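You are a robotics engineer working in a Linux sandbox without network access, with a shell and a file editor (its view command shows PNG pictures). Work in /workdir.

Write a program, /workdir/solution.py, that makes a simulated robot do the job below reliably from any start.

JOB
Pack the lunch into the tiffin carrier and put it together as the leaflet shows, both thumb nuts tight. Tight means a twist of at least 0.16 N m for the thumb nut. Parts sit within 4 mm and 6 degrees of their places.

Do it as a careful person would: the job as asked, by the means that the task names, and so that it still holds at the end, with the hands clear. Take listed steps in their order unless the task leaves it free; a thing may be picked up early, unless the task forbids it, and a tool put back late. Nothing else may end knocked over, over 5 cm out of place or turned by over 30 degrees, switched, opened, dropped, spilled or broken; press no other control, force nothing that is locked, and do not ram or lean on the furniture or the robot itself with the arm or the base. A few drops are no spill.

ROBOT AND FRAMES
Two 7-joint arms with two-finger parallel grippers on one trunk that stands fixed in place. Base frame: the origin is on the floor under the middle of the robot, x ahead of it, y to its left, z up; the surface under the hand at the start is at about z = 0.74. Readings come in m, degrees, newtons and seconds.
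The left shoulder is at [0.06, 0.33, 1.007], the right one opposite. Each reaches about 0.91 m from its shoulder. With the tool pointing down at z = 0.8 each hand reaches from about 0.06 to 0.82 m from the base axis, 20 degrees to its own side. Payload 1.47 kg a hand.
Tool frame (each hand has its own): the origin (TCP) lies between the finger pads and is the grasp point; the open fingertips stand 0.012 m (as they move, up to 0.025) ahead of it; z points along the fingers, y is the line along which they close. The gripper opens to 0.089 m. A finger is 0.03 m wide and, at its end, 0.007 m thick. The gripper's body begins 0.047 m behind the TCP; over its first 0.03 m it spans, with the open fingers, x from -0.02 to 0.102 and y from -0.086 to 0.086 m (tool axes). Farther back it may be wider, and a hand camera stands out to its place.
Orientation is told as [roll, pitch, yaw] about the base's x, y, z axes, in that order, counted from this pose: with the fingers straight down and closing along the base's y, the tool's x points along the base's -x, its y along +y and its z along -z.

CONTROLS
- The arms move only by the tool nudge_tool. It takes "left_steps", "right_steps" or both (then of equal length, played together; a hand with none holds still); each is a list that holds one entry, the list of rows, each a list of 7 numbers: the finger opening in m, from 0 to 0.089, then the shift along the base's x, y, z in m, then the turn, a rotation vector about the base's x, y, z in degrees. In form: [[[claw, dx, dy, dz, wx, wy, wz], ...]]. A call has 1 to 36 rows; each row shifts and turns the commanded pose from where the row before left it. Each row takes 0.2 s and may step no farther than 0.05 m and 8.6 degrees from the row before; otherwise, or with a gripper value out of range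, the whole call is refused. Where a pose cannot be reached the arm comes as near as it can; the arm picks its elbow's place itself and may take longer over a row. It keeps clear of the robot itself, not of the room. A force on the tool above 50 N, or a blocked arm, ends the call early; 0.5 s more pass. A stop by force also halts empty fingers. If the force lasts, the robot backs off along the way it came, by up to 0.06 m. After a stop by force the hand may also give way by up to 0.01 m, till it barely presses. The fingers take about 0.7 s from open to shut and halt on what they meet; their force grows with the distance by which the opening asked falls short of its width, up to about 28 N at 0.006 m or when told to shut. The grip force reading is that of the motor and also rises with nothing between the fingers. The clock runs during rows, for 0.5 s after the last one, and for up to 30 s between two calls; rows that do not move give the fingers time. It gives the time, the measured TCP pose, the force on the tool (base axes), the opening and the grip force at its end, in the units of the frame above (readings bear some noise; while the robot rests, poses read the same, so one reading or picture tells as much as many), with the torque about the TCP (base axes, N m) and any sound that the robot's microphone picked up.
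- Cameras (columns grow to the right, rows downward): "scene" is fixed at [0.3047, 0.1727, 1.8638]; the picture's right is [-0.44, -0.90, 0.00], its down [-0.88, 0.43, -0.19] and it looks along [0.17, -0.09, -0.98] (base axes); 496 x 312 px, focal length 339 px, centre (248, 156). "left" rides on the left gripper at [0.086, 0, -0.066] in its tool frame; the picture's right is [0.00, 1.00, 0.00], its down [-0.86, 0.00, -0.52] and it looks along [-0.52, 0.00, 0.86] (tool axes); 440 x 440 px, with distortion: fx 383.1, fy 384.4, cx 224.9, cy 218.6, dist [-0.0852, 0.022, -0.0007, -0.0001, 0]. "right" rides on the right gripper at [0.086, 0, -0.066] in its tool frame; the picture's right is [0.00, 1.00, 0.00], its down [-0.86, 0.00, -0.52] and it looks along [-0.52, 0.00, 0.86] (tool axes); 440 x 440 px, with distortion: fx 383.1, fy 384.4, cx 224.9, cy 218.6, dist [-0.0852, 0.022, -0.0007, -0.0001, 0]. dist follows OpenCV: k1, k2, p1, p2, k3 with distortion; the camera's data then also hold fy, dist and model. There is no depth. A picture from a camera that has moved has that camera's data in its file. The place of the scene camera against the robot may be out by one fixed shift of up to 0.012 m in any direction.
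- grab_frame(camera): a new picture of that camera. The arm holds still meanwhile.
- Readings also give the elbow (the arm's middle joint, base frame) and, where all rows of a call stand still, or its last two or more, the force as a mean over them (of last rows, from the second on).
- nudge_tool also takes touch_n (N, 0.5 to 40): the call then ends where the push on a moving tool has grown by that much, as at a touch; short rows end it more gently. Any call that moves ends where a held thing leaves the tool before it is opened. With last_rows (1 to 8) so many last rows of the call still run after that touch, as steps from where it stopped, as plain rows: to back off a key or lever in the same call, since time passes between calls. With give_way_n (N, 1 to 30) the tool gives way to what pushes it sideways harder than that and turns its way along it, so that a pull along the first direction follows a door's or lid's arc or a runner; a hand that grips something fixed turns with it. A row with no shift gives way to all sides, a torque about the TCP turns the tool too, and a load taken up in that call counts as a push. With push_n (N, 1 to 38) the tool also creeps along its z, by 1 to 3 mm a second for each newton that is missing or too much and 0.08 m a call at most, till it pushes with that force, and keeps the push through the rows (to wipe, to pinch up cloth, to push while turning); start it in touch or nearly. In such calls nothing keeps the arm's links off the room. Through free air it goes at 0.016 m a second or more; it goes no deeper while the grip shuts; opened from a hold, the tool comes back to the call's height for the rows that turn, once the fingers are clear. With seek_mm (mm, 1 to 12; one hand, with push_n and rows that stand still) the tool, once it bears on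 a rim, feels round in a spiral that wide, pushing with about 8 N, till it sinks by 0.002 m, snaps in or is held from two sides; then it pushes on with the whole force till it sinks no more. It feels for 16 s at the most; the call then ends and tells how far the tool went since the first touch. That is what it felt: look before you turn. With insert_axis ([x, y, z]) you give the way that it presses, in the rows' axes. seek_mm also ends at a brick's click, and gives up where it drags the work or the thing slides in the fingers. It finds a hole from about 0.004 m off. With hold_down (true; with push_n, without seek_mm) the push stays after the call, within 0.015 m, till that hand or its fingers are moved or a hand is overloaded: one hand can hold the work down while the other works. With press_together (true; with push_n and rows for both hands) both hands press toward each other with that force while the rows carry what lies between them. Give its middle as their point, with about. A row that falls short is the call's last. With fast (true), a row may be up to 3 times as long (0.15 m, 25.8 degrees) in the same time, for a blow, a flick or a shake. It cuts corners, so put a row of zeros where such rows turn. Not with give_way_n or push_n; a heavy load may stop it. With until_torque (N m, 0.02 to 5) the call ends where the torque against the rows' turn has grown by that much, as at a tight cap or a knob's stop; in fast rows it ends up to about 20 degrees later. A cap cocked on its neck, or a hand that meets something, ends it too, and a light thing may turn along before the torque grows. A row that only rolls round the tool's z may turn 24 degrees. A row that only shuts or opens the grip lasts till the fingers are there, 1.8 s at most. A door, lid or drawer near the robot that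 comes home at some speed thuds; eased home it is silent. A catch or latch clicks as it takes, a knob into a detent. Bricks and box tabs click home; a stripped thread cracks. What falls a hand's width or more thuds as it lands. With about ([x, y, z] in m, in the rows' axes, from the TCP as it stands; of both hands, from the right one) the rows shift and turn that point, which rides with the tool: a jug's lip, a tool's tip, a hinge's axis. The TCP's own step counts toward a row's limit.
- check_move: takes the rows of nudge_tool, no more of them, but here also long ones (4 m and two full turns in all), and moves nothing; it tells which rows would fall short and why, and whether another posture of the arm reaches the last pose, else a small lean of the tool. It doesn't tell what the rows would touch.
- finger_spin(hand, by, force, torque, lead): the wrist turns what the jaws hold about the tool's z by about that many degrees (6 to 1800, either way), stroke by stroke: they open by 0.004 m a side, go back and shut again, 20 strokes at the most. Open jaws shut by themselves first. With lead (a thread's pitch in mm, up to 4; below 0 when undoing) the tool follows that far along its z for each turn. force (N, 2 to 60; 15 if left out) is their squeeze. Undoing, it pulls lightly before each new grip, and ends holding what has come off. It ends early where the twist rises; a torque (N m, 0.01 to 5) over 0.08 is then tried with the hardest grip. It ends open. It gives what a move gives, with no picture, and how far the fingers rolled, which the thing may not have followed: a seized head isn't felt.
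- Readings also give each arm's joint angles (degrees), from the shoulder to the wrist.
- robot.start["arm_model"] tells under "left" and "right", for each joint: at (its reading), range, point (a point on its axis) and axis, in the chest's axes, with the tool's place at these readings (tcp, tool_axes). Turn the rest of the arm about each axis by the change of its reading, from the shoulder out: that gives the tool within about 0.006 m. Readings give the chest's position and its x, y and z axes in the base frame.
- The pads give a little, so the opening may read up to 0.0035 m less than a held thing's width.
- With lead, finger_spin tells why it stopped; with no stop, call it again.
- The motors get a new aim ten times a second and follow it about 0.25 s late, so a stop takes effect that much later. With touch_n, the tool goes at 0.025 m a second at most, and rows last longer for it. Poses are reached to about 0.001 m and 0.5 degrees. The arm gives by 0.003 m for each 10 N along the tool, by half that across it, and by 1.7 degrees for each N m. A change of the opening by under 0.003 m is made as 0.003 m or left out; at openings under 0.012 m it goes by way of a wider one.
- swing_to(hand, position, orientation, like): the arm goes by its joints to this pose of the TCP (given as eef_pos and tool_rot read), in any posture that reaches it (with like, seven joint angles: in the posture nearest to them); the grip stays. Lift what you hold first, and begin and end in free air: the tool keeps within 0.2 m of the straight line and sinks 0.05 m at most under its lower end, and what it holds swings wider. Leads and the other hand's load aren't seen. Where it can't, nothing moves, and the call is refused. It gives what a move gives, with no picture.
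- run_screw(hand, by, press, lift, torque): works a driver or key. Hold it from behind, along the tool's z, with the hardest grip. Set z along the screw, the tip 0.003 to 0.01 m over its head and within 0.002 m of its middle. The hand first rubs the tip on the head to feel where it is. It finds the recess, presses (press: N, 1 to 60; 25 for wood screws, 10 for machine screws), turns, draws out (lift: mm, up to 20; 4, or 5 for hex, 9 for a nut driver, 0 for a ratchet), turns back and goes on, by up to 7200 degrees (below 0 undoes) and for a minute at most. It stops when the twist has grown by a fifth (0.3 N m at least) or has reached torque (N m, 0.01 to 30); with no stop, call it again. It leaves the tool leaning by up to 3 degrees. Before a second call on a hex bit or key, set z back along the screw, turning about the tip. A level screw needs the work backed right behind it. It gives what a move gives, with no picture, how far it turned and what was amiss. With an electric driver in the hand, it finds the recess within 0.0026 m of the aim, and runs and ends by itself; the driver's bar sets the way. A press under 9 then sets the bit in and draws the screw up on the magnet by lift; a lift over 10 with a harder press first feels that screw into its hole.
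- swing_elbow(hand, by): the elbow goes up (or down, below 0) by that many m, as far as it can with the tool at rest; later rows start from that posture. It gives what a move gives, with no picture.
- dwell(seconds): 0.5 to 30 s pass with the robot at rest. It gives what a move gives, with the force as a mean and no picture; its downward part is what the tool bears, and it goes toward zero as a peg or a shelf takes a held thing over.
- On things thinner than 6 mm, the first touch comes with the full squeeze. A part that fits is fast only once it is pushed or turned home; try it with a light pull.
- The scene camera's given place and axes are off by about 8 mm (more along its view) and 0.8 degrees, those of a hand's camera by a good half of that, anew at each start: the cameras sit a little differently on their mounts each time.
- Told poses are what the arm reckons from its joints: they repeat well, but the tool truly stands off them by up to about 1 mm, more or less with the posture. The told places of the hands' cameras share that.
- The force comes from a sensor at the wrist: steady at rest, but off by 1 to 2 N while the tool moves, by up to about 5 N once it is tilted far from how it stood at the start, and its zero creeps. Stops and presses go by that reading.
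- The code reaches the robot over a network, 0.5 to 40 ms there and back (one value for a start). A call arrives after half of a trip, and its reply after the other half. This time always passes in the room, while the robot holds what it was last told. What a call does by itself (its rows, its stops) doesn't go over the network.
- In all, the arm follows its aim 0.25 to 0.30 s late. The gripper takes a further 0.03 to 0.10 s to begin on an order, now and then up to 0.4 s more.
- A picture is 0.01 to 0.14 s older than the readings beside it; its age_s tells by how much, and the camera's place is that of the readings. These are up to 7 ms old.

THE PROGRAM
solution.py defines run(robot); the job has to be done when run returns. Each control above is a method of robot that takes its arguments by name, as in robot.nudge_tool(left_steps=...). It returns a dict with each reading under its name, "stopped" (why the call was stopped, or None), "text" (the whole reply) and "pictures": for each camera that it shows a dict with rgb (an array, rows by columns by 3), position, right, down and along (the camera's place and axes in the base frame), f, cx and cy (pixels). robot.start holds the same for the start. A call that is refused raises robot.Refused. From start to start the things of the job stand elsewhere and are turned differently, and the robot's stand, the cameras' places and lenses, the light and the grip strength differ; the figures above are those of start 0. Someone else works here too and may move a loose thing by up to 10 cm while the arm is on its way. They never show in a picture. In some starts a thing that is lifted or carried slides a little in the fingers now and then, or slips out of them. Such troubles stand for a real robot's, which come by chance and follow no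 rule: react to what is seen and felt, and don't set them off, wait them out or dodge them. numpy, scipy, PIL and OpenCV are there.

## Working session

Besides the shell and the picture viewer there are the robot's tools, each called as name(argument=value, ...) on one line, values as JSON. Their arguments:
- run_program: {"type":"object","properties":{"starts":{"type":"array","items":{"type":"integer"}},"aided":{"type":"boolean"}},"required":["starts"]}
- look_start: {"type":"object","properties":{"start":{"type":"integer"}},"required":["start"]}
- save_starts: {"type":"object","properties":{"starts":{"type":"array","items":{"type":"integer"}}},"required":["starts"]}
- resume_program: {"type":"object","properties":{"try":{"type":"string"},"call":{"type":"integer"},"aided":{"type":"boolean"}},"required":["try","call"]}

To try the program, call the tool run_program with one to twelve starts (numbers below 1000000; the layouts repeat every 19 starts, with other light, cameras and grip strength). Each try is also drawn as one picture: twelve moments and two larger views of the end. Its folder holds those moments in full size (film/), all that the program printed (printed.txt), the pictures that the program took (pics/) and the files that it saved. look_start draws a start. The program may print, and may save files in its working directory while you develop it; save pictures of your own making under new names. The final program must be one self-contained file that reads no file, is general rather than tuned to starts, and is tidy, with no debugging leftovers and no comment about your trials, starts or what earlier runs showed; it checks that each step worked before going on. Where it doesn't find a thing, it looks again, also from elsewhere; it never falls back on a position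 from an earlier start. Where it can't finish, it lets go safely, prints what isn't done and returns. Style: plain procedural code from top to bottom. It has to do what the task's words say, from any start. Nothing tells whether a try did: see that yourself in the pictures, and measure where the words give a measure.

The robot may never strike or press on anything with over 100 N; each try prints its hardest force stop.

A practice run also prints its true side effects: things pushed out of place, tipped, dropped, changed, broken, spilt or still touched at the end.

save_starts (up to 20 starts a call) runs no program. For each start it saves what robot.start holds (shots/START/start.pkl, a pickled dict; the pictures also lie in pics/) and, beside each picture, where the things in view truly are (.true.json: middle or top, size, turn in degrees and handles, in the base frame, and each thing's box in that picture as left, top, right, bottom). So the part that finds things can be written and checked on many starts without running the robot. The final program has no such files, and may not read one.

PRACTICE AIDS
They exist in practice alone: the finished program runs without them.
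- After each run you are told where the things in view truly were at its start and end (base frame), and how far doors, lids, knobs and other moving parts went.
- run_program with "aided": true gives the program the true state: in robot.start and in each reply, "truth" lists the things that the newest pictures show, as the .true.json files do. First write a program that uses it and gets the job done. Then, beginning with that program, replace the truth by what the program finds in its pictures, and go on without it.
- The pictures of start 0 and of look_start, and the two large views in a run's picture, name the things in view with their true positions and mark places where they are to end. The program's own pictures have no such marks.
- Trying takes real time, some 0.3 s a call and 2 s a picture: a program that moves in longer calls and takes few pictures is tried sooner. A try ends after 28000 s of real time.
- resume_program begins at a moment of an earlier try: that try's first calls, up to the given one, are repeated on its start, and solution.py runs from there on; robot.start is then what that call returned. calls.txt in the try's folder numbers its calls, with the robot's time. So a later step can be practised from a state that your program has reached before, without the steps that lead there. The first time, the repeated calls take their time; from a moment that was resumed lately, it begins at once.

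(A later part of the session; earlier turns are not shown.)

```bash
cd /workdir && cat src/c_edges.py
```

```text
# ---------------------------------------------------------------- fitting parts to edges

def edge_rows(points, tangents, face_a, face_b, tube=0.0, dark=False):
    """Edge samples: point, tangent, normals of the two faces that meet there, radius of a round bar, darkness."""
    sides = [(points, sign * tangents, face_a, face_b) for sign in ((1, -1) if tube else (1,))]
    return np.vstack([np.column_stack([np.broadcast_to(column, points.shape) for column in side]
                                      + [np.full((len(points), 2), (tube, dark))]) for side in sides])


def circle_edge(radius, z, count, x=0.0, faces=(1, 0), keep=lambda radial: slice(None), **bar):
    """`faces`: the flat face looks up (1), down (-1) or is absent (0); the round face looks out (1) or in (-1)."""
    radial = ring(1.0, 0.0, count)
    radial = radial[keep(radial)]
    return edge_rows(radial * radius + (x, 0, z), np.cross(UP, radial), faces[0] * UP, faces[1] * radial, **bar)


def line_edge(start, end, count, tube=0.0):
    """A straight edge, or with `tube` both sides of a round bar."""
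    tangent = np.subtract(end, start) / length(np.subtract(end, start))
    return edge_rows(np.linspace(start, end, count), tangent, 0 * UP, 0 * UP, tube)


def cylinder_edges(radius, bottom, top, count):
    return stacked(circle_edge(radius, top, count, faces=(1, 1)), circle_edge(radius, bottom, count, faces=(-1, 1)),
                   line_edge((0, 0, bottom + 0.001), (0, 0, top - 0.001), 5, radius))


def eyelets(z, hole):
    return [edge for side in (1, -1) for edge in (
        circle_edge(hole, z, 16, side * ROD_OFFSET),
        circle_edge(0.009, z, 28, side * ROD_OFFSET, keep=lambda radial: side * radial[:, 0] > -0.5))]


def rod_edges(bottom):
    count = int((ROD_TOP - bottom) / 0.005) + 4
    return stacked(*[edge for x in (ROD_OFFSET, -ROD_OFFSET) for edge in (
        line_edge((x, 0, bottom), (x, 0, ROD_TOP - 0.001), count, 0.003), circle_edge(0.003, ROD_TOP, 12, x))])


def from_the_side(*edges):
    """Edges that count only where a part is seen from the side of its y axis."""
    edges = stacked(*edges)
    edges[:, 6:12] = 0, 1, -1.5, 0, -1, -1.5
    return edges


RIM = circle_edge(0.061, 0.0506, 72, tube=0.002, dark=True)
EDGES = {
    "frame": stacked(circle_edge(0.061, 0.005, 72, keep=lambda radial: np.abs(radial[:, 1]) > 0.17), rod_edges(0.02)),
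    "tier": stacked(RIM, *eyelets(0.0423, 0.00425)),
    "lid": circle_edge(0.0622, 0.0089, 96),
    "handle": stacked(line_edge((-0.031, 0, 0.0683), (0.031, 0, 0.0683), 20, 0.0077), *eyelets(0.0398, 0.0038), from_the_side(
        line_edge((-0.064, 0, 0.0385), (0.064, 0, 0.0385), 24, 0.002), *[edge for side in (1, -1) for edge in (
            line_edge((side * ROD_OFFSET, 0, 0.003), (side * ROD_OFFSET, 0, 0.034), 10, 0.009),
            line_edge((side * 0.035, 0, 0.044), (side * 0.035, 0, 0.058), 5, 0.002))])),
    "nut": stacked(cylinder_edges(0.0122, 0.0045, 0.0139, 40), circle_edge(0.0034, 0.0139, 16),
                   circle_edge(0.007, 0.0, 24, faces=(-1, 0)), circle_edge(0.0035, 0.0, 16, faces=(-1, 0))),
    "pot": stacked(cylinder_edges(0.0207, 0.0226, 0.031, 48), circle_edge(0.019, 0.0, 32, faces=(-1, 0)),
                   line_edge((0, 0, 0.002), (0, 0, 0.02), 12, 0.0195)),
    "parcel": stacked(*[ring(radius, z, 12) + corner for radius, z in ((0.002, 0.0), (0.006, 0.006), (0.006, 0.022), (0.002, 0.026))
                        for corner in rectangle((0.025, 0.039))]),
    "noodles": stacked(*[ring(radius, z) * (1.66, 1, 1) for radius, z in ((0.0244, 0.0), (0.0265, 0.008), (0.0255, 0.017), (0.014, 0.026))]),
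}
HELD_EDGES = {  # what the camera sees of a part that is in its own hand
    "lid": EDGES["lid"], "nut": EDGES["nut"],
    "tier": stacked(circle_edge(0.0606, 0.052, 144, tube=0.0018, dark=True), circle_edge(0.0623, 0.0047, 96, faces=(0, 1)), *eyelets(0.0429, 0.0046)),
    "handle": stacked(*eyelets(0.0398, 0.0041)[:2], *[line_edge((0.04, y, 0.04), (0.066, y, 0.04), 12) for y in (0.0062, -0.0062)],
                      line_edge((0, 0, 0.0683), (0.028, 0, 0.0683), 12, 0.0078), line_edge((0.0327, -0.004, 0.0735), (0.0327, 0.004, 0.0735), 12),
                      line_edge((0.0373, -0.005, 0.04), (0.0373, 0.005, 0.04), 8)),
}
ROD_END = stacked(line_edge((0, 0, 0.185), (0, 0, 0.1955), 12, 0.003), circle_edge(0.003, 0.1957, 24, faces=(0, -1)), circle_edge(0.0022, ROD_TOP, 12))
SLEEVE = stacked(circle_edge(0.009, 0.183, 36), circle_edge(0.0039, 0.183, 24, faces=(0, 1)), line_edge((0, 0, 0.165), (0, 0, 0.18), 8, 0.009))


def carrier_edges(parts, lowest):
    """Edges of the rods, as far as they stand free over a height, and of some packed parts, with the nuts that are on."""
    bare = max([lowest] + [SEATS[name] + 0.044 for name in STATE["packed"] if kind_of(name) in ("tier", "handle")])
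    edges = stacked(rod_edges(bare), *[EDGES[kind_of(part)] + np.eye(14)[2] * SEATS[part] for part in parts if part in STATE["packed"]])
    for seat in [seat[:3, 3] for name, seat in STATE["packed"].items() if kind_of(name) == "nut"]:
        edges = stacked(edges[length(edges[:, :2] - seat[:2]) > 0.012], EDGES["nut"] + np.r_[seat, np.zeros(11)])
    return edges


def edges_of(name):
    """The edges of a part; for the frame, those of its rods together with the parts that lie uppermost on it."""
    return carrier_edges((top_part(), "handle"), 0.02) if name == "frame" and STATE["packed"] else EDGES[kind_of(name)]


def outline_edges(view, pose, solid):
    """Edge samples spread evenly round the outline of a convex solid."""
    order = cv2.convexHull(project(view, apply(pose, solid)).astype(np.float32), clockwise=True, returnPoints=False).ravel()
    loop = solid[np.r_[order, order[0]]]
    run = np.r_[0, np.cumsum(length(np.diff(loop, axis=0)))]
    points = np.transpose([np.interp(np.arange(48) / 48 * run[-1], run, axis) for axis in loop.T])
    tangents = np.roll(points, -1, axis=0) - np.roll(points, 1, axis=0)
    return edge_rows(points, tangents / length(tangents)[:, None], 0 * UP, 0 * UP, dark=True)


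def visible_edges(view, pose, edges):
    """Points in the part's frame where the picture should show an edge, their pixels, directions across, darkness."""
    if edges.shape[1] == 3:
        edges = outline_edges(view, pose, edges)
    toward = apply(inverse(pose), view["camera"][:3, 3]) - edges[:, :3]
    toward /= length(toward)[:, None]
    sideways = np.cross(edges[:, 3:6], toward)
    points = edges[:, :3] + edges[:, 12:13] * sideways / length(sideways)[:, None]
    pixels = project(view, apply(pose, points))
    along = project(view, apply(pose, points + 1e-4 * edges[:, 3:6])) - pixels
    across = along[:, ::-1] * (-1, 1) / length(along)[:, None]
    faces = edges[:, 6:12].reshape(-1, 2, 3)
    facing = ((faces * toward[:, None]).sum(axis=2).max(axis=1) > 0.03) | ~faces.any(axis=(1, 2))
    seen = facing & ((length(sideways) > 0.75) | (edges[:, 12] < 0.01)) & (sample(view["free"], pixels[None])[0] > 0)
    return points[seen], pixels[seen], across[seen], edges[seen, 13:] > 0


def contrast(inner, outer, dark):
    """Size of a colour step; for a dark bar only a step up to a brighter outside counts."""
    return length(outer - inner) * ~(dark & ((outer - inner).sum(axis=2) < 0))


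def edge_profiles(view, pixels, across, dark, span):
    """Contrast at half-pixel steps across each expected edge."""
    steps = np.arange(-span - 1.5, span + 1.6, 0.5)
    line = pixels[:, None] + across[:, None] * steps[:, None]
    along = (across[:, ::-1] * (1, -1))[:, None]
    colours = sum(sample(view["image"], line + offset * along) for offset in (-1, 0, 1)) / 3
    return steps[2:-2], contrast(colours[:, :-4], colours[:, 4:], dark)


def nearest_edges(view, pose, edges, span):
    """For each expected edge the best one within `span` pixels: part points, found pixels, directions, offsets."""
    points, pixels, across, dark = visible_edges(view, pose, edges)
    if not len(points):
        return points, pixels, across, np.zeros(0)
    steps, strength = edge_profiles(view, pixels, across, dark, span)
    peak = (strength[:, 1:-1] >= strength[:, :-2]) & (strength[:, 1:-1] > strength[:, 2:]) & (strength[:, 1:-1] > 12)
    score = peak * np.sqrt(strength[:, 1:-1]) * np.exp(-(steps[1:-1] / span) ** 2)
    best, row = score.argmax(axis=1) + 1, np.arange(len(points))
    before, top, after = strength[row, best - 1], strength[row, best], strength[row, best + 1]
    offset = steps[best] + 0.25 * (before - after) / np.minimum(before - 2 * top + after, -1e-6)
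    offset[~peak.any(axis=1)] = np.nan
    return points, pixels + across * offset[:, None], across, offset


def edge_misses(view, pose, found):
    points, pixels, across, _ = found
    return np.nan_to_num(((project(view, apply(pose, points)) - pixels) * across).sum(axis=1))


def edge_score(views, pose, edges, tolerance=0.8):
    """Share of the expected edges that the pictures show within `tolerance` pixels."""
    offsets = np.concatenate([nearest_edges(view, pose, edges, 3)[3] for view in views])
    return (np.abs(offsets) < tolerance).sum() / max(len(offsets), 20)


def edge_support(view, pose, edges, shifts=np.zeros((1, 2))):
    """Summed colour change across the expected edges, for each of some shifts in the picture."""
    _, pixels, across, dark = visible_edges(view, pose, edges)
    if not len(pixels):
        return np.zeros(len(shifts))
    spots, step = pixels[:, None] + shifts, 1.5 * across[:, None]
    return np.sqrt(contrast(sample(view["image"], spots - step), sample(view["image"], spots + step), dark)).sum(axis=0)


def shifts_within(reach):
    return np.mgrid[-reach:reach + 1:2, -reach:reach + 1:2].reshape(2, -1).T


def matched_edges(view, pose, edges, span):
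    """Like `nearest_edges`; over a wide span the edges are looked for all together."""
    if span < 10:
        return nearest_edges(view, pose, edges, span)
    points, pixels, across, _ = visible_edges(view, pose, edges)
    shifts = shifts_within(span)
    return points, pixels + shifts[edge_support(view, pose, edges, shifts).argmax()], across, None


def solve(misses, change, scale):
    """Least squares that discounts misses beyond `scale` pixels; `change` counts in expected spreads."""
    for _ in range(4):
        miss = misses(change)
        slopes = np.transpose([(misses(change + 1e-3 * axis) - miss) / 1e-3 for axis in np.eye(len(change))])
        step = np.zeros(len(change))
        for _ in range(4):
            weighted = slopes.T / (1 + ((miss + slopes @ step) / scale) ** 2) / scale ** 2
            step = -np.linalg.solve(weighted @ slopes + np.eye(len(change)), weighted @ miss + change)
        change = change + step
        if np.abs(slopes @ step).max(initial=0) < 1:
            break
    return change


def fit_edges(views, start, edges, spread, spans, axes=np.eye(4)):
    """Pose that lays the edges on the pictures; `spread` is the doubt about `start` (m and degrees) in `axes` of the part."""
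    def posed(trial):
        return varied(start @ axes, trial * spread) @ inverse(axes)
    change = np.zeros(6)
    for span in spans:
        found = [matched_edges(view, posed(change), edges, span) for view in views]
        change = solve(lambda trial: np.concatenate([edge_misses(view, posed(trial), edge) for view, edge in zip(views, found)]),
                       change, min(span / 4, 3))
    return posed(change)


def fit_mount(hand, views, start, edges):
    """Finds how the camera really sits, from views of one round part that lies flat; tells how well they then agree."""
    spread = np.array([0.01, 0.01, 0.0002, 0.02, 0.02, 0] + [0.004] * 3 + [0.4] * 3 + [0.1, 0.1])

    def adopt(trial):
        part, STATE["mount"][hand] = np.split(trial * spread, [6])
        for view in views:
            view["camera"] = camera_pose(view)
        return varied(start, part)

    def misses(trial):
        pose = adopt(trial)
        return np.concatenate([edge_misses(view, pose, edge) for view, edge in zip(views, found)])
    change = np.zeros(len(spread))
    for span in (36, 14, 8, 6, 4, 3, 2, 2):
        found = [matched_edges(view, adopt(change), edges, span) for view in views]
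        change = solve(misses, change, min(span / 4, 3))
    return min(edge_score([view], adopt(change), edges, 1.5) for view in views)
```

```bash
cd /workdir && cat src/d_find.py
```

```text
# ---------------------------------------------------------------- finding things

WOOD = np.array([193.0, 160.0, 121.0])
CELL = 0.002
TABLE_AREA = ((0.16, -0.75), (1.05, 0.75))
BOARD_SIZES = ((0.34, 0.3), (0.3, 0.3))
COLOURS = {  # ranges of hue, saturation and brightness
    "wood": (-75, -38, 0.19, 0.5, 60, 400), "grey": (-180, 180, 0, 0.12, 95, 400), "dark": (-180, 180, 0, 9, 0, 105),
    "green": (-140, -95, 0.2, 9, 40, 400), "yellow": (-92, -64, 0.45, 9, 40, 400), "pink": (-30, 5, 0.2, 0.6, 40, 400),
    "leaf": (-130, -92, 0.55, 9, 20, 400), "red": (-22, 15, 0.35, 9, 20, 400), "blue": (95, 155, 0.15, 9, 30, 400),
    "straw": (-100, -45, 0.1, 0.55, 60, 400), "tan": (-110, -30, 0.2, 0.9, 20, 400),
    "brown": (-50, -28, 0.42, 0.95, 30, 400), "brass": (-100, -62, 0.7, 9, 20, 400)}


def coloured(view, colour):
    """Mask of the pixels of a colour."""
    image = view["image"] * STATE["gains"][view["hand"]] + 4
    red, blue = np.log(image[..., 0] / image[..., 1]), np.log(image[..., 2] / image[..., 1])
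    tones = np.dstack([np.degrees(np.arctan2(blue, red)), np.hypot(red, blue), image[..., 1]])
    return cv2.inRange(tones, COLOURS[colour][::2], COLOURS[colour][1::2]) > 0


def balance_colours(hand, views):
    for _ in range(3):
        wood = np.vstack([view["image"][coloured(view, "wood") & (view["rgb"][..., 0] < 250)] for view in views])
        STATE["gains"][hand] = WOOD / np.median(wood, axis=0)


def disc(radius):
    return cv2.getStructuringElement(cv2.MORPH_ELLIPSE, (2 * int(radius) + 1,) * 2)


def stranded(view, distance):
    """Mask of areas that are pale and full of fine lines."""
    pixel = distance / view["focal"][0]
    grey = cv2.GaussianBlur(view["image"][..., 1], (0, 0), 0.7)
    lines = cv2.morphologyEx(grey, cv2.MORPH_BLACKHAT, disc(0.002 / pixel + 1)) > 0.0045 / distance * grey + 0.8
    closed = cv2.morphologyEx(lines.astype(np.uint8), cv2.MORPH_CLOSE, disc(0.005 / pixel))
    closed &= cv2.morphologyEx(coloured(view, "straw").astype(np.uint8), cv2.MORPH_CLOSE, disc(0.004 / pixel))
    return cv2.morphologyEx(closed, cv2.MORPH_OPEN, disc(0.011 / pixel)) > 0


def mask_of(view, colour, point):
    """Soft mask of a colour, or of strands at about the distance of a point."""
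    mask = stranded(view, length(view["camera"][:3, 3] - point)) if colour == "strands" else coloured(view, colour)
    return cv2.GaussianBlur(mask.astype(np.float32), (0, 0), 1.0)


def ground_grid(low, high):
    return np.dstack(np.meshgrid(np.arange(low[0], high[0], CELL), np.arange(low[1], high[1], CELL), indexing="ij"))


def edge_directions(image):
    """Per cell a complex number: its size tells how clear an edge is, its angle is twice that of the edge's normal."""
    slope = cv2.Sobel(image, -1, 0, 1) + 1j * cv2.Sobel(image, -1, 1, 0)
    return (slope ** 2).sum(axis=2) / ((np.abs(slope) ** 2).sum(axis=2) + 90 ** 2)


def mosaic(views, feature, grid, z):
    """Mean over the views of a colour, or of the edge directions, as seen on the level z."""
    points = np.c_[grid.reshape(-1, 2), np.full(grid[..., 0].size, z)]
    total, count = 0.0, 0.2
    for view in views:
        pixels = project(view, points).reshape(grid.shape)
        free = sample(view["free"], pixels)
        if feature == "circle":
            total = total + free * edge_directions(sample(view["image"], pixels))
        else:
            total = total + free * sample(mask_of(view, feature, point_seen(view, view["centre"], z)), pixels)
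        count = count + free
    return total / count


def tier_marks(colour):
    return [("circle", 0.0506, 0.058, 0.064, 1.0), (colour, 0.035, 0.045, 0.07, 1.5)]


def spot_marks(colour, z, inner, outer, weight=1.0):
    return [(colour, z, 0, inner, weight), (colour, z, outer, outer + 0.012, -1.5)]


MARKS = {  # what shows from above in a ring round a part's middle: feature, height, inner and outer radius, weight
    "green tier": tier_marks("green"), "yellow tier": tier_marks("yellow"), "pink tier": tier_marks("pink"),
    "frame": [("circle", 0.0, 0.059, 0.063, 1.5), ("dark", 0.025, 0, 0.01, -1.0), ("circle", 0.0506, 0.058, 0.064, -0.5)],
    "lid": [("circle", 0.012, 0.06, 0.064, 1.0), *spot_marks("dark", 0.03, 0.009, 0.018, 0.6)],
    "handle": spot_marks("brown", 0.0736, 0.03, 0.042, 3.0),
    "nut": [("circle", 0.013, 0.01, 0.014, 0.8), ("circle", 0.013, 0.002, 0.005, 0.5), *spot_marks("brass", 0.01, 0.011, 0.024, 0.6)],
    "parcel": spot_marks("leaf", 0.02, 0.024, 0.04), "noodles": spot_marks("strands", 0.025, 0.028, 0.052),
    "red pot": spot_marks("red", 0.028, 0.019, 0.032), "blue pot": spot_marks("blue", 0.028, 0.019, 0.032)}


def likely_spots(name, views, grid, floor):
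    """The places on a level that look most like a part from above, best first, as (x, y, likeness)."""
    offsets = CELL * (np.arange(-36, 37)[:, None] + 1j * np.arange(-36, 37))
    likeness = 0.0
    for feature, z, inner, outer, weight in MARKS[sort_of(name)]:
        kernel = (np.abs(offsets) >= inner) & (np.abs(offsets) <= outer)
        kernel = kernel / kernel.sum() * (np.exp(-2j * np.angle(offsets)) if feature == "circle" else 1)
        likeness = likeness + weight * fftconvolve(mosaic(views, feature, grid, floor + z), kernel, "same").real
    peaks = (likeness == cv2.dilate(likeness, np.ones((15, 15)))) & (likeness > 0.15)
    spots = np.c_[grid[peaks], likeness[peaks]]
    return spots[np.argsort(-spots[:, 2])]


TINTS = {"parcel": ("green", "leaf"), "noodles": ("tan", "strands")}
FALLEN = {"pot": ((20, 0, 0), (85, 0, 0), (180, 0, 0)), "nut": ((90, 0, 0), (180, 0, 0)), "parcel": ((90, 0, 0), (0, 90, 0))}
ROUND = ("pot", "nut", "lid")
FREE = np.array([0.004, 0.004, 0.004, 3, 3, 4])
LEVEL = np.array([0.005, 0.005, 0, 0, 0, 6])


def prepared(name, views, point):
    """The views that show a point; for soft food with colour masks in place of the picture, since its outline is vague."""
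    views = [view for view in views if sample(view["free"], project(view, point + ring(0.02, 0, 6))[None]).any()]
    if kind_of(name) not in TINTS:
        return views
    return [{**view, "image": np.dstack([150 * (1 - mask_of(view, colour, point)) for colour in TINTS[kind_of(name)]])} for view in views]


def match(name, views, pose):
    return edge_score(views, pose, edges_of(name), 2.2 if kind_of(name) in TINTS else 1.0)


def resting(name, spot, attitude):
    """Pose of a part that lies in an attitude with its mark over a spot."""
    mark = apply(attitude, MARKS[sort_of(name)][0][1] * UP)
    return shift(*(spot - (*mark[:2], apply(attitude, SHAPES[kind_of(name)])[:, 2].min()))) @ attitude


def best_heading(name, views, spot, attitude=np.eye(4)):
    headings = (0,) if kind_of(name) in ROUND else range(0, 360 if tilt_of(attitude) else 180, 3)
    poses = [resting(name, spot, turn(z=heading) @ attitude) for heading in headings]
    return max(poses, key=lambda pose: sum(edge_support(view, pose, edges_of(name), shifts_within(8)).max() for view in views))


def sloped(name, pose):
    """A level pose laid onto the plane that fits the ground under it, which differs at the edge of a board."""
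    points = apply(pose, SHAPES[kind_of(name)]) * (1, 1, 0)
    centre = points.mean(axis=0)
    points = np.vstack([(points - centre) * share for share in (0.3, 0.6, 0.9)])
    along_x, along_y, height = np.linalg.lstsq(points + UP, ground_height(points + centre), rcond=None)[0]
    return shift(*centre[:2], height) @ turn(np.degrees(along_y), -np.degrees(along_x)) @ turn(z=heading_of(pose[:3, 0]))


def fit_upright(name, views, start):
    """An upright part stands level unless it clearly leans; it is likelier to lean at the edge of a board."""
    edges = edges_of(name)
    level = fit_edges(views, start, edges, LEVEL, (12, 8, 6, 4, 3, 2.5))
    leaning = sloped(name, level)
    bonus = 0.03 if tilt_of(leaning) > 2 else 0.2
    leaning = fit_edges(views, leaning, edges, FREE, (12, 8, 6, 4, 3, 2.5))
    return level if match(name, views, level) + bonus > match(name, views, leaning) else leaning


def examine(name, views, spot):
    """The best fitting way for a part to lie at a spot, and how well it fits."""
    views = prepared(name, views, spot + 0.01 * UP)
    if not views:
        return np.eye(4), 0.0
    poses = [fit_upright(name, views, best_heading(name, views, spot))]
    if match(name, views, poses[0]) < 0.8:
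        starts = [best_heading(name, views, spot, turn(x=92))] if name == "handle" else [
            resting(name, spot, turn(z=heading) @ turn(*rotation)) for rotation in FALLEN.get(kind_of(name), ()) for heading in range(0, 360, 30)]
        poses += [fit_edges(views, start, edges_of(name), FREE, (16, 8, 6, 4, 2.5)) for start in starts]
    return max(((pose, match(name, views, pose) - 0.1 * (tilt_of(pose) > 45)) for pose in poses), key=lambda fit: fit[1])


def find_boards(views, grid, evidence):
    """Pose and size of each board; `evidence` is high for their colour and low for the table's."""
    offsets = CELL * (np.arange(-125, 126)[:, None] + 1j * np.arange(-125, 126))
    options, boards = [], []
    for size, heading in itertools.product(BOARD_SIZES, range(-24, 25, 3)):
        local = offsets * np.exp(-1j * np.radians(heading))
        outside = np.maximum(np.abs(local.real) - size[0] / 2, np.abs(local.imag) - size[1] / 2)
        likeness = fftconvolve(evidence, -np.sign(outside) * (np.abs(outside) < 0.03), "same")
        peaks = likeness == cv2.dilate(likeness, np.ones((101, 101)))
        options += [(value, size, shift(*spot, TABLE) @ turn(z=heading)) for value, spot in zip(likeness[peaks], grid[peaks])]
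    for _ in BOARD_SIZES:
        _, size, pose = max(options, key=lambda option: option[0])
        options = [option for option in options if option[1] != size and length(option[2][:3, 3] - pose[:3, 3]) > 0.28]
        points = rectangle(size, BOARD_THICKNESS)
        edges = stacked(*[line_edge(start, end, 40) for start, end in zip(points, np.roll(points, 1, axis=0))])
        boards.append((fit_edges(views, pose, edges, LEVEL, (8, 5, 3)), np.array(size)))
    return boards


def map_table(views):
    """Finds the two boards, the wall at the table's right end, and the leaflet that rises where the bare table ends ahead."""
    grid = ground_grid(*TABLE_AREA)
    wood = mosaic(views, "wood", grid, TABLE)
    STATE["boards"] = find_boards(views, grid, mosaic(views, "grey", grid, TABLE + BOARD_THICKNESS) - wood)
    boards = ground_height(np.c_[grid.reshape(-1, 2), np.zeros(wood.size)]).reshape(wood.shape) > TABLE
    table = cv2.morphologyEx((wood > 0.3).astype(np.uint8), cv2.MORPH_OPEN, disc(8)) | boards
    beyond = cv2.morphologyEx(1 - table, cv2.MORPH_OPEN, np.ones((65, 65))) > 0
    row, column = np.argwhere(boards).mean(axis=0).astype(int)
    wall = np.median([grid[0, np.flatnonzero(line[:column]).max(initial=0), 1] for line in beyond[row - 40:row + 40]])
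    fronts = [grid[row + np.append(beyond[row:, index], True).argmax() - 1, index] for index in range(0, wood.shape[1], 10)]
    ramp = [(x + 0.19 * share, y, TABLE + 0.27 * share) for x, y in fronts for share in np.linspace(0, 1, 17) if x > grid[row, 0, 0] + 0.1]
    STATE["wall"] = wall = max(wall, min(pose[1, 3] for pose, _ in STATE["boards"]) - 0.38)
    STATE["fixtures"] = stacked(ramp, [(x, wall, z) for x in np.arange(0.1, 0.9, 0.02) for z in np.arange(TABLE, 1.4, 0.02)])


def vacant(spot, name):
    """True if no other known part lies at a spot, or only the carrier that the part may have got into."""
    others = [other for other in PLACES if other != name and other not in STATE["packed"] and other != "frame"]
    others += [other for other in STATE["packed"] if sort_of(other) == sort_of(name)]
    return all(cv2.pointPolygonTest(cv2.convexHull(cloud_of(other)[:, :2].astype(np.float32)), spot[:2].tolist(), False) < 0 for other in others)


def locate(name, views, area, floor=TABLE + 0.005):
    """Searches an area for a part and notes its pose; tells whether it was found."""
    levels = (floor, floor - 0.06) if name == "handle" else (floor,)  # its wooden bar lies low once it has fallen over
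    spots = [spot for level in levels for spot in likely_spots(name, views, ground_grid(*area), level) if vacant(spot, name)]
    fits = [(None, 0.0)]
    for x, y, likeness in sorted(spots, key=lambda spot: -spot[2])[:3]:
        pose, score = examine(name, views, np.array([x, y, ground_height(np.array([[x, y, 0]]))[0]]))
        fits.append((pose, score + 0.15 * min(likeness, 1) if score > 0.45 else 0.0))
        if fits[-1][1] > 0.75:
            break
    pose, score = max(fits, key=lambda fit: fit[1])
    if score > 0.58:
        PLACES[name] = pose
    return score > 0.58


def area_round(point, reach):
    return point[:2] - reach, point[:2] + reach
```

```bash
cd /workdir && cat src/e_look.py src/f_handle.py
```

```text
# ---------------------------------------------------------------- looking round

SURVEY = {  # places of the camera over the table: x, y, heading, lean
    "left": ((0.55, 0.5, 19, 10), (0.55, 0.31, -2, 10), (0.55, 0.12, -23, 10), (0.72, 0.12, -18, 26), (0.72, 0.31, -2, 26), (0.72, 0.5, 14, 26)),
    "right": ((0.58, 0.02, 34, 5), (0.58, -0.15, 19, 5), (0.52, -0.24, 90, 5), (0.56, -0.3, 3, 10),
              (0.72, -0.3, 3, 26), (0.72, -0.13, 17, 26), (0.72, 0.04, 29, 26))}
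SEARCH_ORDER = ("green tier", "pink tier", "yellow tier", "lid", "frame", "handle", "noodles",
                "parcel 1", "parcel 2", "blue pot", "red pot", "nut 1", "nut 2")


def pictures_from(hand, poses):
    views = []
    for pose in poses:
        travel(hand, pose)
        views.append(take_picture(hand))
    return views


def survey():
    """Pictures of the whole table, from a little elsewhere each time."""
    offset = 0.015 * ((STATE["surveys"] + 1) % 3 - 1)
    STATE["surveys"] += 1
    return [view for hand in HANDS for view in pictures_from(
        hand, [tool((x + offset, y + offset, 1.17), heading, lean) @ shift(*-CAMERA) for x, y, heading, lean in SURVEY[hand]])]


def calibrate(hand, views):
    """Measures how a hand's camera sits, on a tier or the lid that stands level and handy."""
    grid, options = ground_grid(*TABLE_AREA), []
    for name in ("green tier", "yellow tier", "pink tier", "lid"):
        for x, y, likeness in likely_spots(name, views, grid, TABLE + 0.005)[:3]:
            inner, outer = (ground_height(np.array([[x, y, 0]]), margin)[0] for margin in (-0.02, 0.075))
            awkward = abs(length(SHOULDER[hand][:2] - (x, y)) - 0.48) + 0.3 * (inner != outer) + (SIDE[hand] * y < 0)
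            if likeness > (0.55 if name == "lid" else 0.85):
                options.append((awkward - 2 * min(likeness, 0.9), name, x, y, inner))
    for _, name, *spot in sorted(options)[:3]:
        pose, edges = shift(*spot), EDGES["lid"] if name == "lid" else RIM
        poses = view_poses(hand, apply(pose, edges[:, :3].mean(axis=0)), 8, (0.18, 0.36), (-10, 5, 20, 35, 45))
        close = pictures_from(hand, poses)
        showing = [view for view in views if len(visible_edges(view, pose, edges)[0]) > 0.7 * len(edges)]
        if fit_mount(hand, close + showing, pose, edges) > 0.55:
            return
        STATE["mount"][hand] = np.zeros(8)
    raise Setback(f"the {hand} camera could not be measured")


def look_closer(name, views):
    """Takes near views of the spots that look most like a part; tells whether it was found at one."""
    for x, y, _ in [spot for spot in likely_spots(name, views, ground_grid(*TABLE_AREA), TABLE + 0.005) if vacant(spot, name)][:3]:
        hand, spot = HANDS[int(y < 0.05)], np.array([x, y, TABLE + 0.02])
        try:
            if locate(name, pictures_from(hand, view_poses(hand, spot, 2)), area_round(spot, 0.08)):
                return True
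        except Setback as setback:
            print(f"No near view: {setback}.")
    return False


def find_loose_parts(views):
    """Finds afresh all that is not packed; a part may also have dropped onto the carrier."""
    loose = [name for name in SEARCH_ORDER if name not in STATE["packed"] and (name != "frame" or not STATE["packed"])]
    last_seen = {name: PLACES.pop(name) for name in loose if name in PLACES}
    for name in loose:
        if not locate(name, views, TABLE_AREA) and STATE["packed"]:
            centre = PLACES["frame"][:3, 3]
            locate(name, views, area_round(centre, 0.09), ground_height(centre[None])[0])
    for name in loose:
        if name not in PLACES and not look_closer(name, views) and name in last_seen:
            PLACES[name] = last_seen[name]


def explore():
    views = survey()
    for hand in HANDS:
        balance_colours(hand, [view for view in views if view["hand"] == hand])
    map_table(views)
    for x, y, _ in likely_spots("frame", views, ground_grid(*TABLE_AREA), TABLE + 0.005)[:1]:
        STATE["fixtures"] = stacked(STATE["fixtures"], *[ring(ROD_OFFSET, z, 24, x) + (0, y, TABLE) for z in np.linspace(0, ROD_TOP, 12)])
    for hand in HANDS:
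        if not STATE["mount"][hand].any():
            calibrate(hand, [view for view in views if view["hand"] == hand])
    views = [aimed(view) for view in views]
    map_table(views)
    find_loose_parts(views)
    missing = [name for name in SEARCH_ORDER if name not in PLACES]
    if missing:
        raise Setback("not found: " + ", ".join(missing))


def look_at(hand, name):
    """Finds a loose part from close by; returns the views."""
    centre = middle(name, PLACES[name])
    views = pictures_from(hand, view_poses(hand, centre, 3 if name == "frame" else 2))
    if not locate(name, views, area_round(centre, 0.14), ground_height(centre[None])[0]):
        raise Setback(f"the {name} is not where it was")
    return views


def place_carrier(pose):
    PLACES["frame"] = pose
    PLACES.update({name: pose @ seat for name, seat in STATE["packed"].items()})


def find_carrier(views, area):
    """Finds the carrier where it was, else in an area by its uppermost part; tells whether it was found."""
    def fitted(start):
        pose = fit_edges(views, start, edges_of("frame"), LEVEL, (12, 8, 6, 4, 3, 2.5))
        return match("frame", views, pose), pose if pose[:3, 0] @ PLACES["frame"][:3, 0] > 0 else pose @ turn(z=180)
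    fits, level = [fitted(PLACES["frame"])], PLACES["frame"][2, 3]
    if fits[0][0] < 0.6:
        mark = "handle" if "handle" in STATE["packed"] else top_part()
        for x, y, _ in likely_spots(mark, views, ground_grid(*area), level + SEATS.get(mark, 0.005))[:2]:
            fits.append(fitted(best_heading("frame", views, np.array([x, y, table_height(np.array([[x, y, 0]]))[0]]))))
    score, pose = max(fits, key=lambda fit: fit[0])
    if score > 0.42:
        place_carrier(pose)
    return score > 0.42


def measure_carrier(hand):
    """Measures where the rods stand, as this hand sees them; returns the views."""
    for _ in range(3):
        before = PLACES["frame"][:3, 3]
        views = pictures_from(hand, view_poses(hand, before + 0.15 * UP, 3, (0.23,), (-10, 0, 10)))
        if not find_carrier(views, area_round(before, 0.15)):
            break
        if length(PLACES["frame"][:3, 3] - before) < 0.03:
            place_carrier(fit_edges(views, PLACES["frame"], carrier_edges((), 0.11), LEVEL / 3, (3, 2.5, 2)))
            return views
    raise Setback("the carrier is not where it was")


# ---------------------------------------------------------------- taking and putting down

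def wall_spot(angle, heading):
    return 0.0595 * np.cos(np.radians(angle)), 0.0595 * np.sin(np.radians(angle)), 0.045, heading


GRIPS = {  # spots held (x, y, z, heading; the part's axes), how far behind them the TCP stands, width, squeeze
    "frame": (((ROD_OFFSET, 0, 0.1845, 90), (ROD_OFFSET, 0, 0.1845, -90)), 0.0, 0.006, 0.006),
    "tier": ((wall_spot(63, -27), wall_spot(-63, 27)), 0.014, 0.006, 0.006),
    "parcel": (((0, 0, 0.016, 0),), 0.016, 0.052, 0.003), "noodles": (((0, 0, 0.015, 0),), 0.014, 0.053, 0.004),
    "pot": (((0, 0, 0.025, 0),), 0.0155, 0.042, 0.003), "lid": (((0, 0, 0.023, 0),), 0.015, 0.021, 0.021),
    "handle": (((0, 0, 0.0683, 0),), 0.014, 0.0155, 0.0155), "nut": (((0, 0, 0.009, 0),), 0.02, 0.024, 0.024)}
SLANTS = {  # leans and rolls of the tool with which a part can go straight into the carrier
    "noodles": ((8, 0),), "handle": ((0, 0), (0, 12), (0, -12), (0, 24), (0, -24))}
PLAY = {  # how a held part may shift and turn, in the tool's axes
    "tier": (0.0007, 0.0005, 0.002, 0.7, 1.5, 1.5), "handle": (0.0005, 0.0005, 0.002, 1, 1, 0.5),
    "lid": (0.001, 0.0005, 0.002, 1, 2, 0), "nut": (0.0007, 0.0005, 0.001, 0.7, 2, 0)}
TIPPING_LEAN = 45


def wide_enough(name, width):
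    return min(IDLE_OPENING, width + (0.012 if kind_of(name) == "nut" else 0.018))


def grasp_at(name, base, spot, lean, roll=0):
    kind = kind_of(name)
    return base @ tool(spot[:3], spot[3], lean) @ turn(x=roll) @ shift(np.clip(lean / 30, -1, 1) * 0.006 * (kind == "nut"), 0, -GRIPS[kind][1])


def fallen_grasps(name):
    """Ways to hold a part that has fallen over: leaning, to tip it up, or from above, to turn it to a handier heading."""
    pose = PLACES[name]
    on_side = tilt_of(pose) < 135
    first = heading_of(-pose[:3, 2] if on_side else pose[:3, 0])
    for angle, lean in itertools.product(range(0, 360, 30 if kind_of(name) in ROUND and not on_side else 180), (TIPPING_LEAN, 0, 15, -15)):
        hold = grasp_at(name, shift(*middle(name, pose)), (0, 0, 0, first + angle), lean)
        width = np.ptp(cloud_of(name) @ hold[:3, 1])
        if name == "handle":  # across its two posts
            hold, width = tool(apply(pose, 0.063 * UP) + (0.011 + abs(lean) / 8000) * UP, first + angle, lean), 0.0746
        if width < 0.08 and not (lean == TIPPING_LEAN and on_side and angle):
            yield pose, hold, width, "tip" if lean == TIPPING_LEAN else "turn", float(lean != TIPPING_LEAN)


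def grasps(name):
    """Ways to hold a part as it stands: its pose (turned where it is symmetric), the tool's, the width, the use and a cost."""
    kind = kind_of(name)
    spots, _, width, _ = GRIPS[kind]
    for angle, spot in itertools.product(range(0, 360, 15 if kind in ROUND else 180), spots):
        part = PLACES[name] @ turn(z=angle)
        for lean, roll in SLANTS.get(kind, ((0, 0),)):
            yield part, grasp_at(name, part, spot, lean, roll), width, "fit", abs(roll) / 60
        for lean in (15, -15, 30):
            yield part, grasp_at(name, part, spot, lean), width, "move", 0.3 + abs(lean) / 100
        for lean in (0, 15, -15, 30) * (kind == "parcel"):
            yield part, grasp_at(name, part, (*spot[:3], 90), lean), 0.038, "move", 0.4 + abs(lean) / 100


def sinking(pose, opening):
    """How far the fingertips would reach under the height that they have to keep over the ground."""
    tips = np.vstack([apply(pose, corners(box)) for width in (opening, opening - 0.012) for box in finger_boxes(max(width, 0))[:2]])
    tips = np.vstack(np.linspace(tips, tips.reshape(-1, 2, 4, 3)[:, ::-1].reshape(-1, 3), 9))
    return (ground_height(tips, 0.003) + 0.0015 - tips[:, 2]).max()


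def approach(hand, pose):
    """The way down to a pose: from travel height, by a place to look from, and along the fingers at last."""
    near = pose @ shift(z=-0.03)
    hover = above(hand, near, near[2, 3] + 0.055)
    return [above(hand, hover, TRAVEL_HEIGHT), hover, near, pose]


def effort(hand, pose, opening, cloud):
    """What it costs to go to a pose; infinite if the arm cannot or the gripper would touch something."""
    if not (reachable(hand, pose) and reachable(hand, pose @ shift(z=-0.03))):
        return np.inf
    way = approach(hand, pose)
    room = min(clearance(start + share * (end - start), opening, cloud) for start, end in zip(way, way[1:]) for share in (0.33, 0.67, 1))
    joints, span = posture(hand, pose)
    if room < 0.004 or not reachable(hand, way[0]):
        return np.inf
    return 30 * max(0, 0.016 - room) + abs(joints[6]) / 900 + 3 * max(0, span - 0.58) + 2 * length((way[0] - pose)[:2, 3])


def holds(name, hands):
    """The feasible ways to take a part, cheapest first."""
    cloud, options = obstacles(name), []
    for part, pose, width, use, cost in (grasps if tilt_of(PLACES[name]) < 45 else fallen_grasps)(name):
        lift = max(0.0, sinking(pose, wide_enough(name, width)))
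        pose = shift(z=lift) @ pose
        for hand in hands if lift < 0.0045 else ():
            options.append({"name": name, "hand": hand, "part": part, "grip": inverse(part) @ pose, "width": width, "use": use,
                            "cost": cost + 60 * lift + effort(hand, pose, wide_enough(name, width), cloud)})
    return sorted([option for option in options if option["cost"] < np.inf], key=lambda option: option["cost"])


def holding(hand):
    return gap(hand) > STATE["opening"][hand] + 0.0005 and STATE["reading"][hand + "_grip_force"] > 1.2


def check_hold(hold):
    if not holding(hold["hand"]) or abs(gap(hold["hand"]) - hold["width"] + 0.001) > 0.004:
        raise Setback(f"the {hold['name']} is not held as it should be")


def carry_height(hold):
    """Height of the TCP at which the held part passes over the rods, or the frame over all the rest."""
    under = (hold["part"] @ hold["grip"])[2, 3] - apply(hold["part"], SHAPES[kind_of(hold["name"])])[:, 2].min()
    return max(TRAVEL_HEIGHT, under + (0.84 if hold["name"] == "frame" else PLACES["frame"][2, 3] + ROD_TOP + 0.012))


def take(hold, views):
    """Takes a part after a last look from just above it; gives up, and tells so, if the part has moved."""
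    name, hand = hold["name"], hold["hand"]
    travel(hand, approach(hand, hold["part"] @ hold["grip"])[1])
    views = prepared(name, views + [take_picture(hand)], middle(name, hold["part"]))
    if tilt_of(hold["part"]) < 0.1:
        pose = fit_edges(views, hold["part"], edges_of(name), LEVEL / 3, (6, 4, 3, 2.5))
    else:
        pose = fit_edges(views, hold["part"], edges_of(name), FREE / 3, (6, 4, 3, 2.5))
    if match(name, views[-1:], pose) < 0.3:
        return False
    hold["part"] = PLACES[name] = pose
    *_, near, grasp = approach(hand, pose @ hold["grip"])
    set_opening(hand, wide_enough(name, hold["width"]))
    if move(hand, near, step=0.005, touch_n=6) or move(hand, grasp, step=0.003, touch_n=4):
        raise Setback(f"the fingers met something at the {name}")
    settle(hand, grasp)
    hold["grip"] = inverse(pose) @ tool_pose(hand)
    set_opening(hand, hold["width"] + 0.003)
    set_opening(hand, max(0.0, hold["width"] - GRIPS[kind_of(name)][3]))
    STATE["hold"] = hold
    check_hold(hold)
    rise(hand, carry_height(hold))
    check_hold(hold)
    return True


def measure_hold(hold):
    """Sees how the part sits in the fingers now, since it may slide there; returns the view."""
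    kind = kind_of(hold["name"])
    check_hold(hold)
    view = take_picture(hold["hand"])
    if kind in HELD_EDGES and tilt_of(hold["part"]) < 45:
        start, edges, axes = view["tool"] @ inverse(hold["grip"]), HELD_EDGES[kind], shift(z=GRIPS[kind][0][0][2])
        axes[:3, :3] = hold["grip"][:3, :3]
        fits = [(fit_edges([view], shift(z=-drop) @ start, edges, np.array(PLAY[kind]), (14, 9, 6, 4, 3), axes), drop) for drop in (0, 0.004, 0.008)]
        score, pose = max(((edge_score([view], pose, edges, 1.0) - 8 * drop, pose) for pose, drop in fits), key=lambda fit: fit[0])
        if score > 0.4:
            hold["grip"] = inverse(pose) @ view["tool"]
    return view


def let_go(hold, goal):
    """Opens the fingers a little and draws them off the part."""
    hand = hold["hand"]
    PLACES[hold["name"]] = goal
    set_opening(hand, hold["width"] + (0.006 if kind_of(hold["name"]) in ("parcel", "pot") else 0.011))
    play(hand, [np.zeros(6)] * 2)
    STATE["hold"] = None
    move(hand, tool_pose(hand) @ shift(z=-0.03), step=0.01)
    rise(hand)
    set_opening(hand, IDLE_OPENING)


def lower(hand, distance, force=2.5):
    """Goes down until a touch; returns the distance that was left."""
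    end = shift(z=-distance) @ tool_pose(hand)
    for left, step in ((0.008, 0.004), (0.0, 0.001)):
        drop = tool_pose(hand)[2, 3] - end[2, 3] - left
        count = int(np.ceil(drop / step))
        if count > 0 and play(hand, [np.r_[0, 0, -drop / count, 0, 0, 0]] * count + [np.zeros(6)], touch_n=force):
            break
    return tool_pose(hand)[2, 3] - end[2, 3]


def put_down(hold, goal):
    hand = hold["hand"]
    travel(hand, approach(hand, goal @ hold["grip"])[1], carry_height(hold))
    measure_hold(hold)
    settle(hand, shift(z=0.025) @ goal @ hold["grip"])
    if lower(hand, 0.025 if kind_of(hold["name"]) in TINTS else 0.028) > 0.018:
        raise Setback(f"the {hold['name']} came down on something")
    let_go(hold, goal)


def level_spots(radius):
    """Spots on the boards, between them and on to the wall where a thing of some radius stands level."""
    outline = np.vstack([apply(pose, rectangle(size)) for pose, size in STATE["boards"]])[:, :2]
    at_wall = [(x, STATE["wall"]) for x, _ in outline[np.argsort(outline[:, 1])[:2]]]
    hull = cv2.convexHull(np.vstack([outline, at_wall]).astype(np.float32))
    grid = ground_grid(*TABLE_AREA)[::8, ::8].reshape(-1, 2)
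    spots = np.array([(x, y, 0) for x, y in grid.tolist() if cv2.pointPolygonTest(hull, (x, y), True) > radius])
    spots[:, 2] = ground_height(spots, radius)
    return spots[spots[:, 2] == ground_height(spots, -radius)]


def distance_to(spots, cloud):
    return length(spots[:, None, :2] - cloud[:, :2]).min(axis=1)


def rest_attitude(hold):
    """How a held part is to be set down: level; a fallen one with its foot along x, and tipped up if it is held for that."""
    part = hold["part"]
    if hold["use"] in ("fit", "move"):
        return np.eye(4)
    attitude = turn(z=-heading_of(-part[:3, 2] if tilt_of(part) < 135 else (part @ hold["grip"])[:3, 0])) @ part
    tipping = tilt_of(part) if hold["name"] == "handle" else TIPPING_LEAN + 30  # beside a low part the camera would meet the table
    return turn(y=tipping * (hold["use"] == "tip")) @ attitude


def free_rest(hold, keep_clear):
    """A pose in which to set a held part down with room round it: level, or tipped up if it has fallen over."""
    name, hand = hold["name"], hold["hand"]
    radius = length(SHAPES[kind_of(name)][:, :2]).max()
    cloud, spots = obstacles(name), level_spots(min(radius, 0.04) + 0.012)
    room = np.minimum(distance_to(spots, cloud) - radius, distance_to(spots, keep_clear) - max(0.13, radius + 0.09))
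    reach = {side: length((spots - SHOULDER[side])[:, :2]) for side in HANDS}
    cost = 8 * np.maximum(0, 0.06 - room) + np.abs(reach[hand] - 0.52) + np.maximum(0, reach[other(hand)] - 0.66) / 2
    attitude = rest_attitude(hold)
    for spot in spots[np.argsort(cost + 9 * (room < 0.012))][:min(80, (room >= 0.012).sum())]:
        options = []
        for angle in (0, 30, -30) if hold["use"] == "turn" else range(0, 360, 30):
            goal = resting(name, spot, turn(z=heading_of(spot - SHOULDER[hand]) + angle) @ attitude)
            goal = shift(z=max(0.0, sinking(goal @ hold["grip"], hold["width"] + 0.012))) @ goal
            wobbly = name == "handle" and np.ptp(ground_height(apply(goal, SHAPES[name] * 1.1))) > 0
            options.append((np.inf if wobbly else effort(hand, goal @ hold["grip"], hold["width"] + 0.012, cloud), angle, goal))
        if min(options)[0] < np.inf:
            return min(options)[2]
    return None
```

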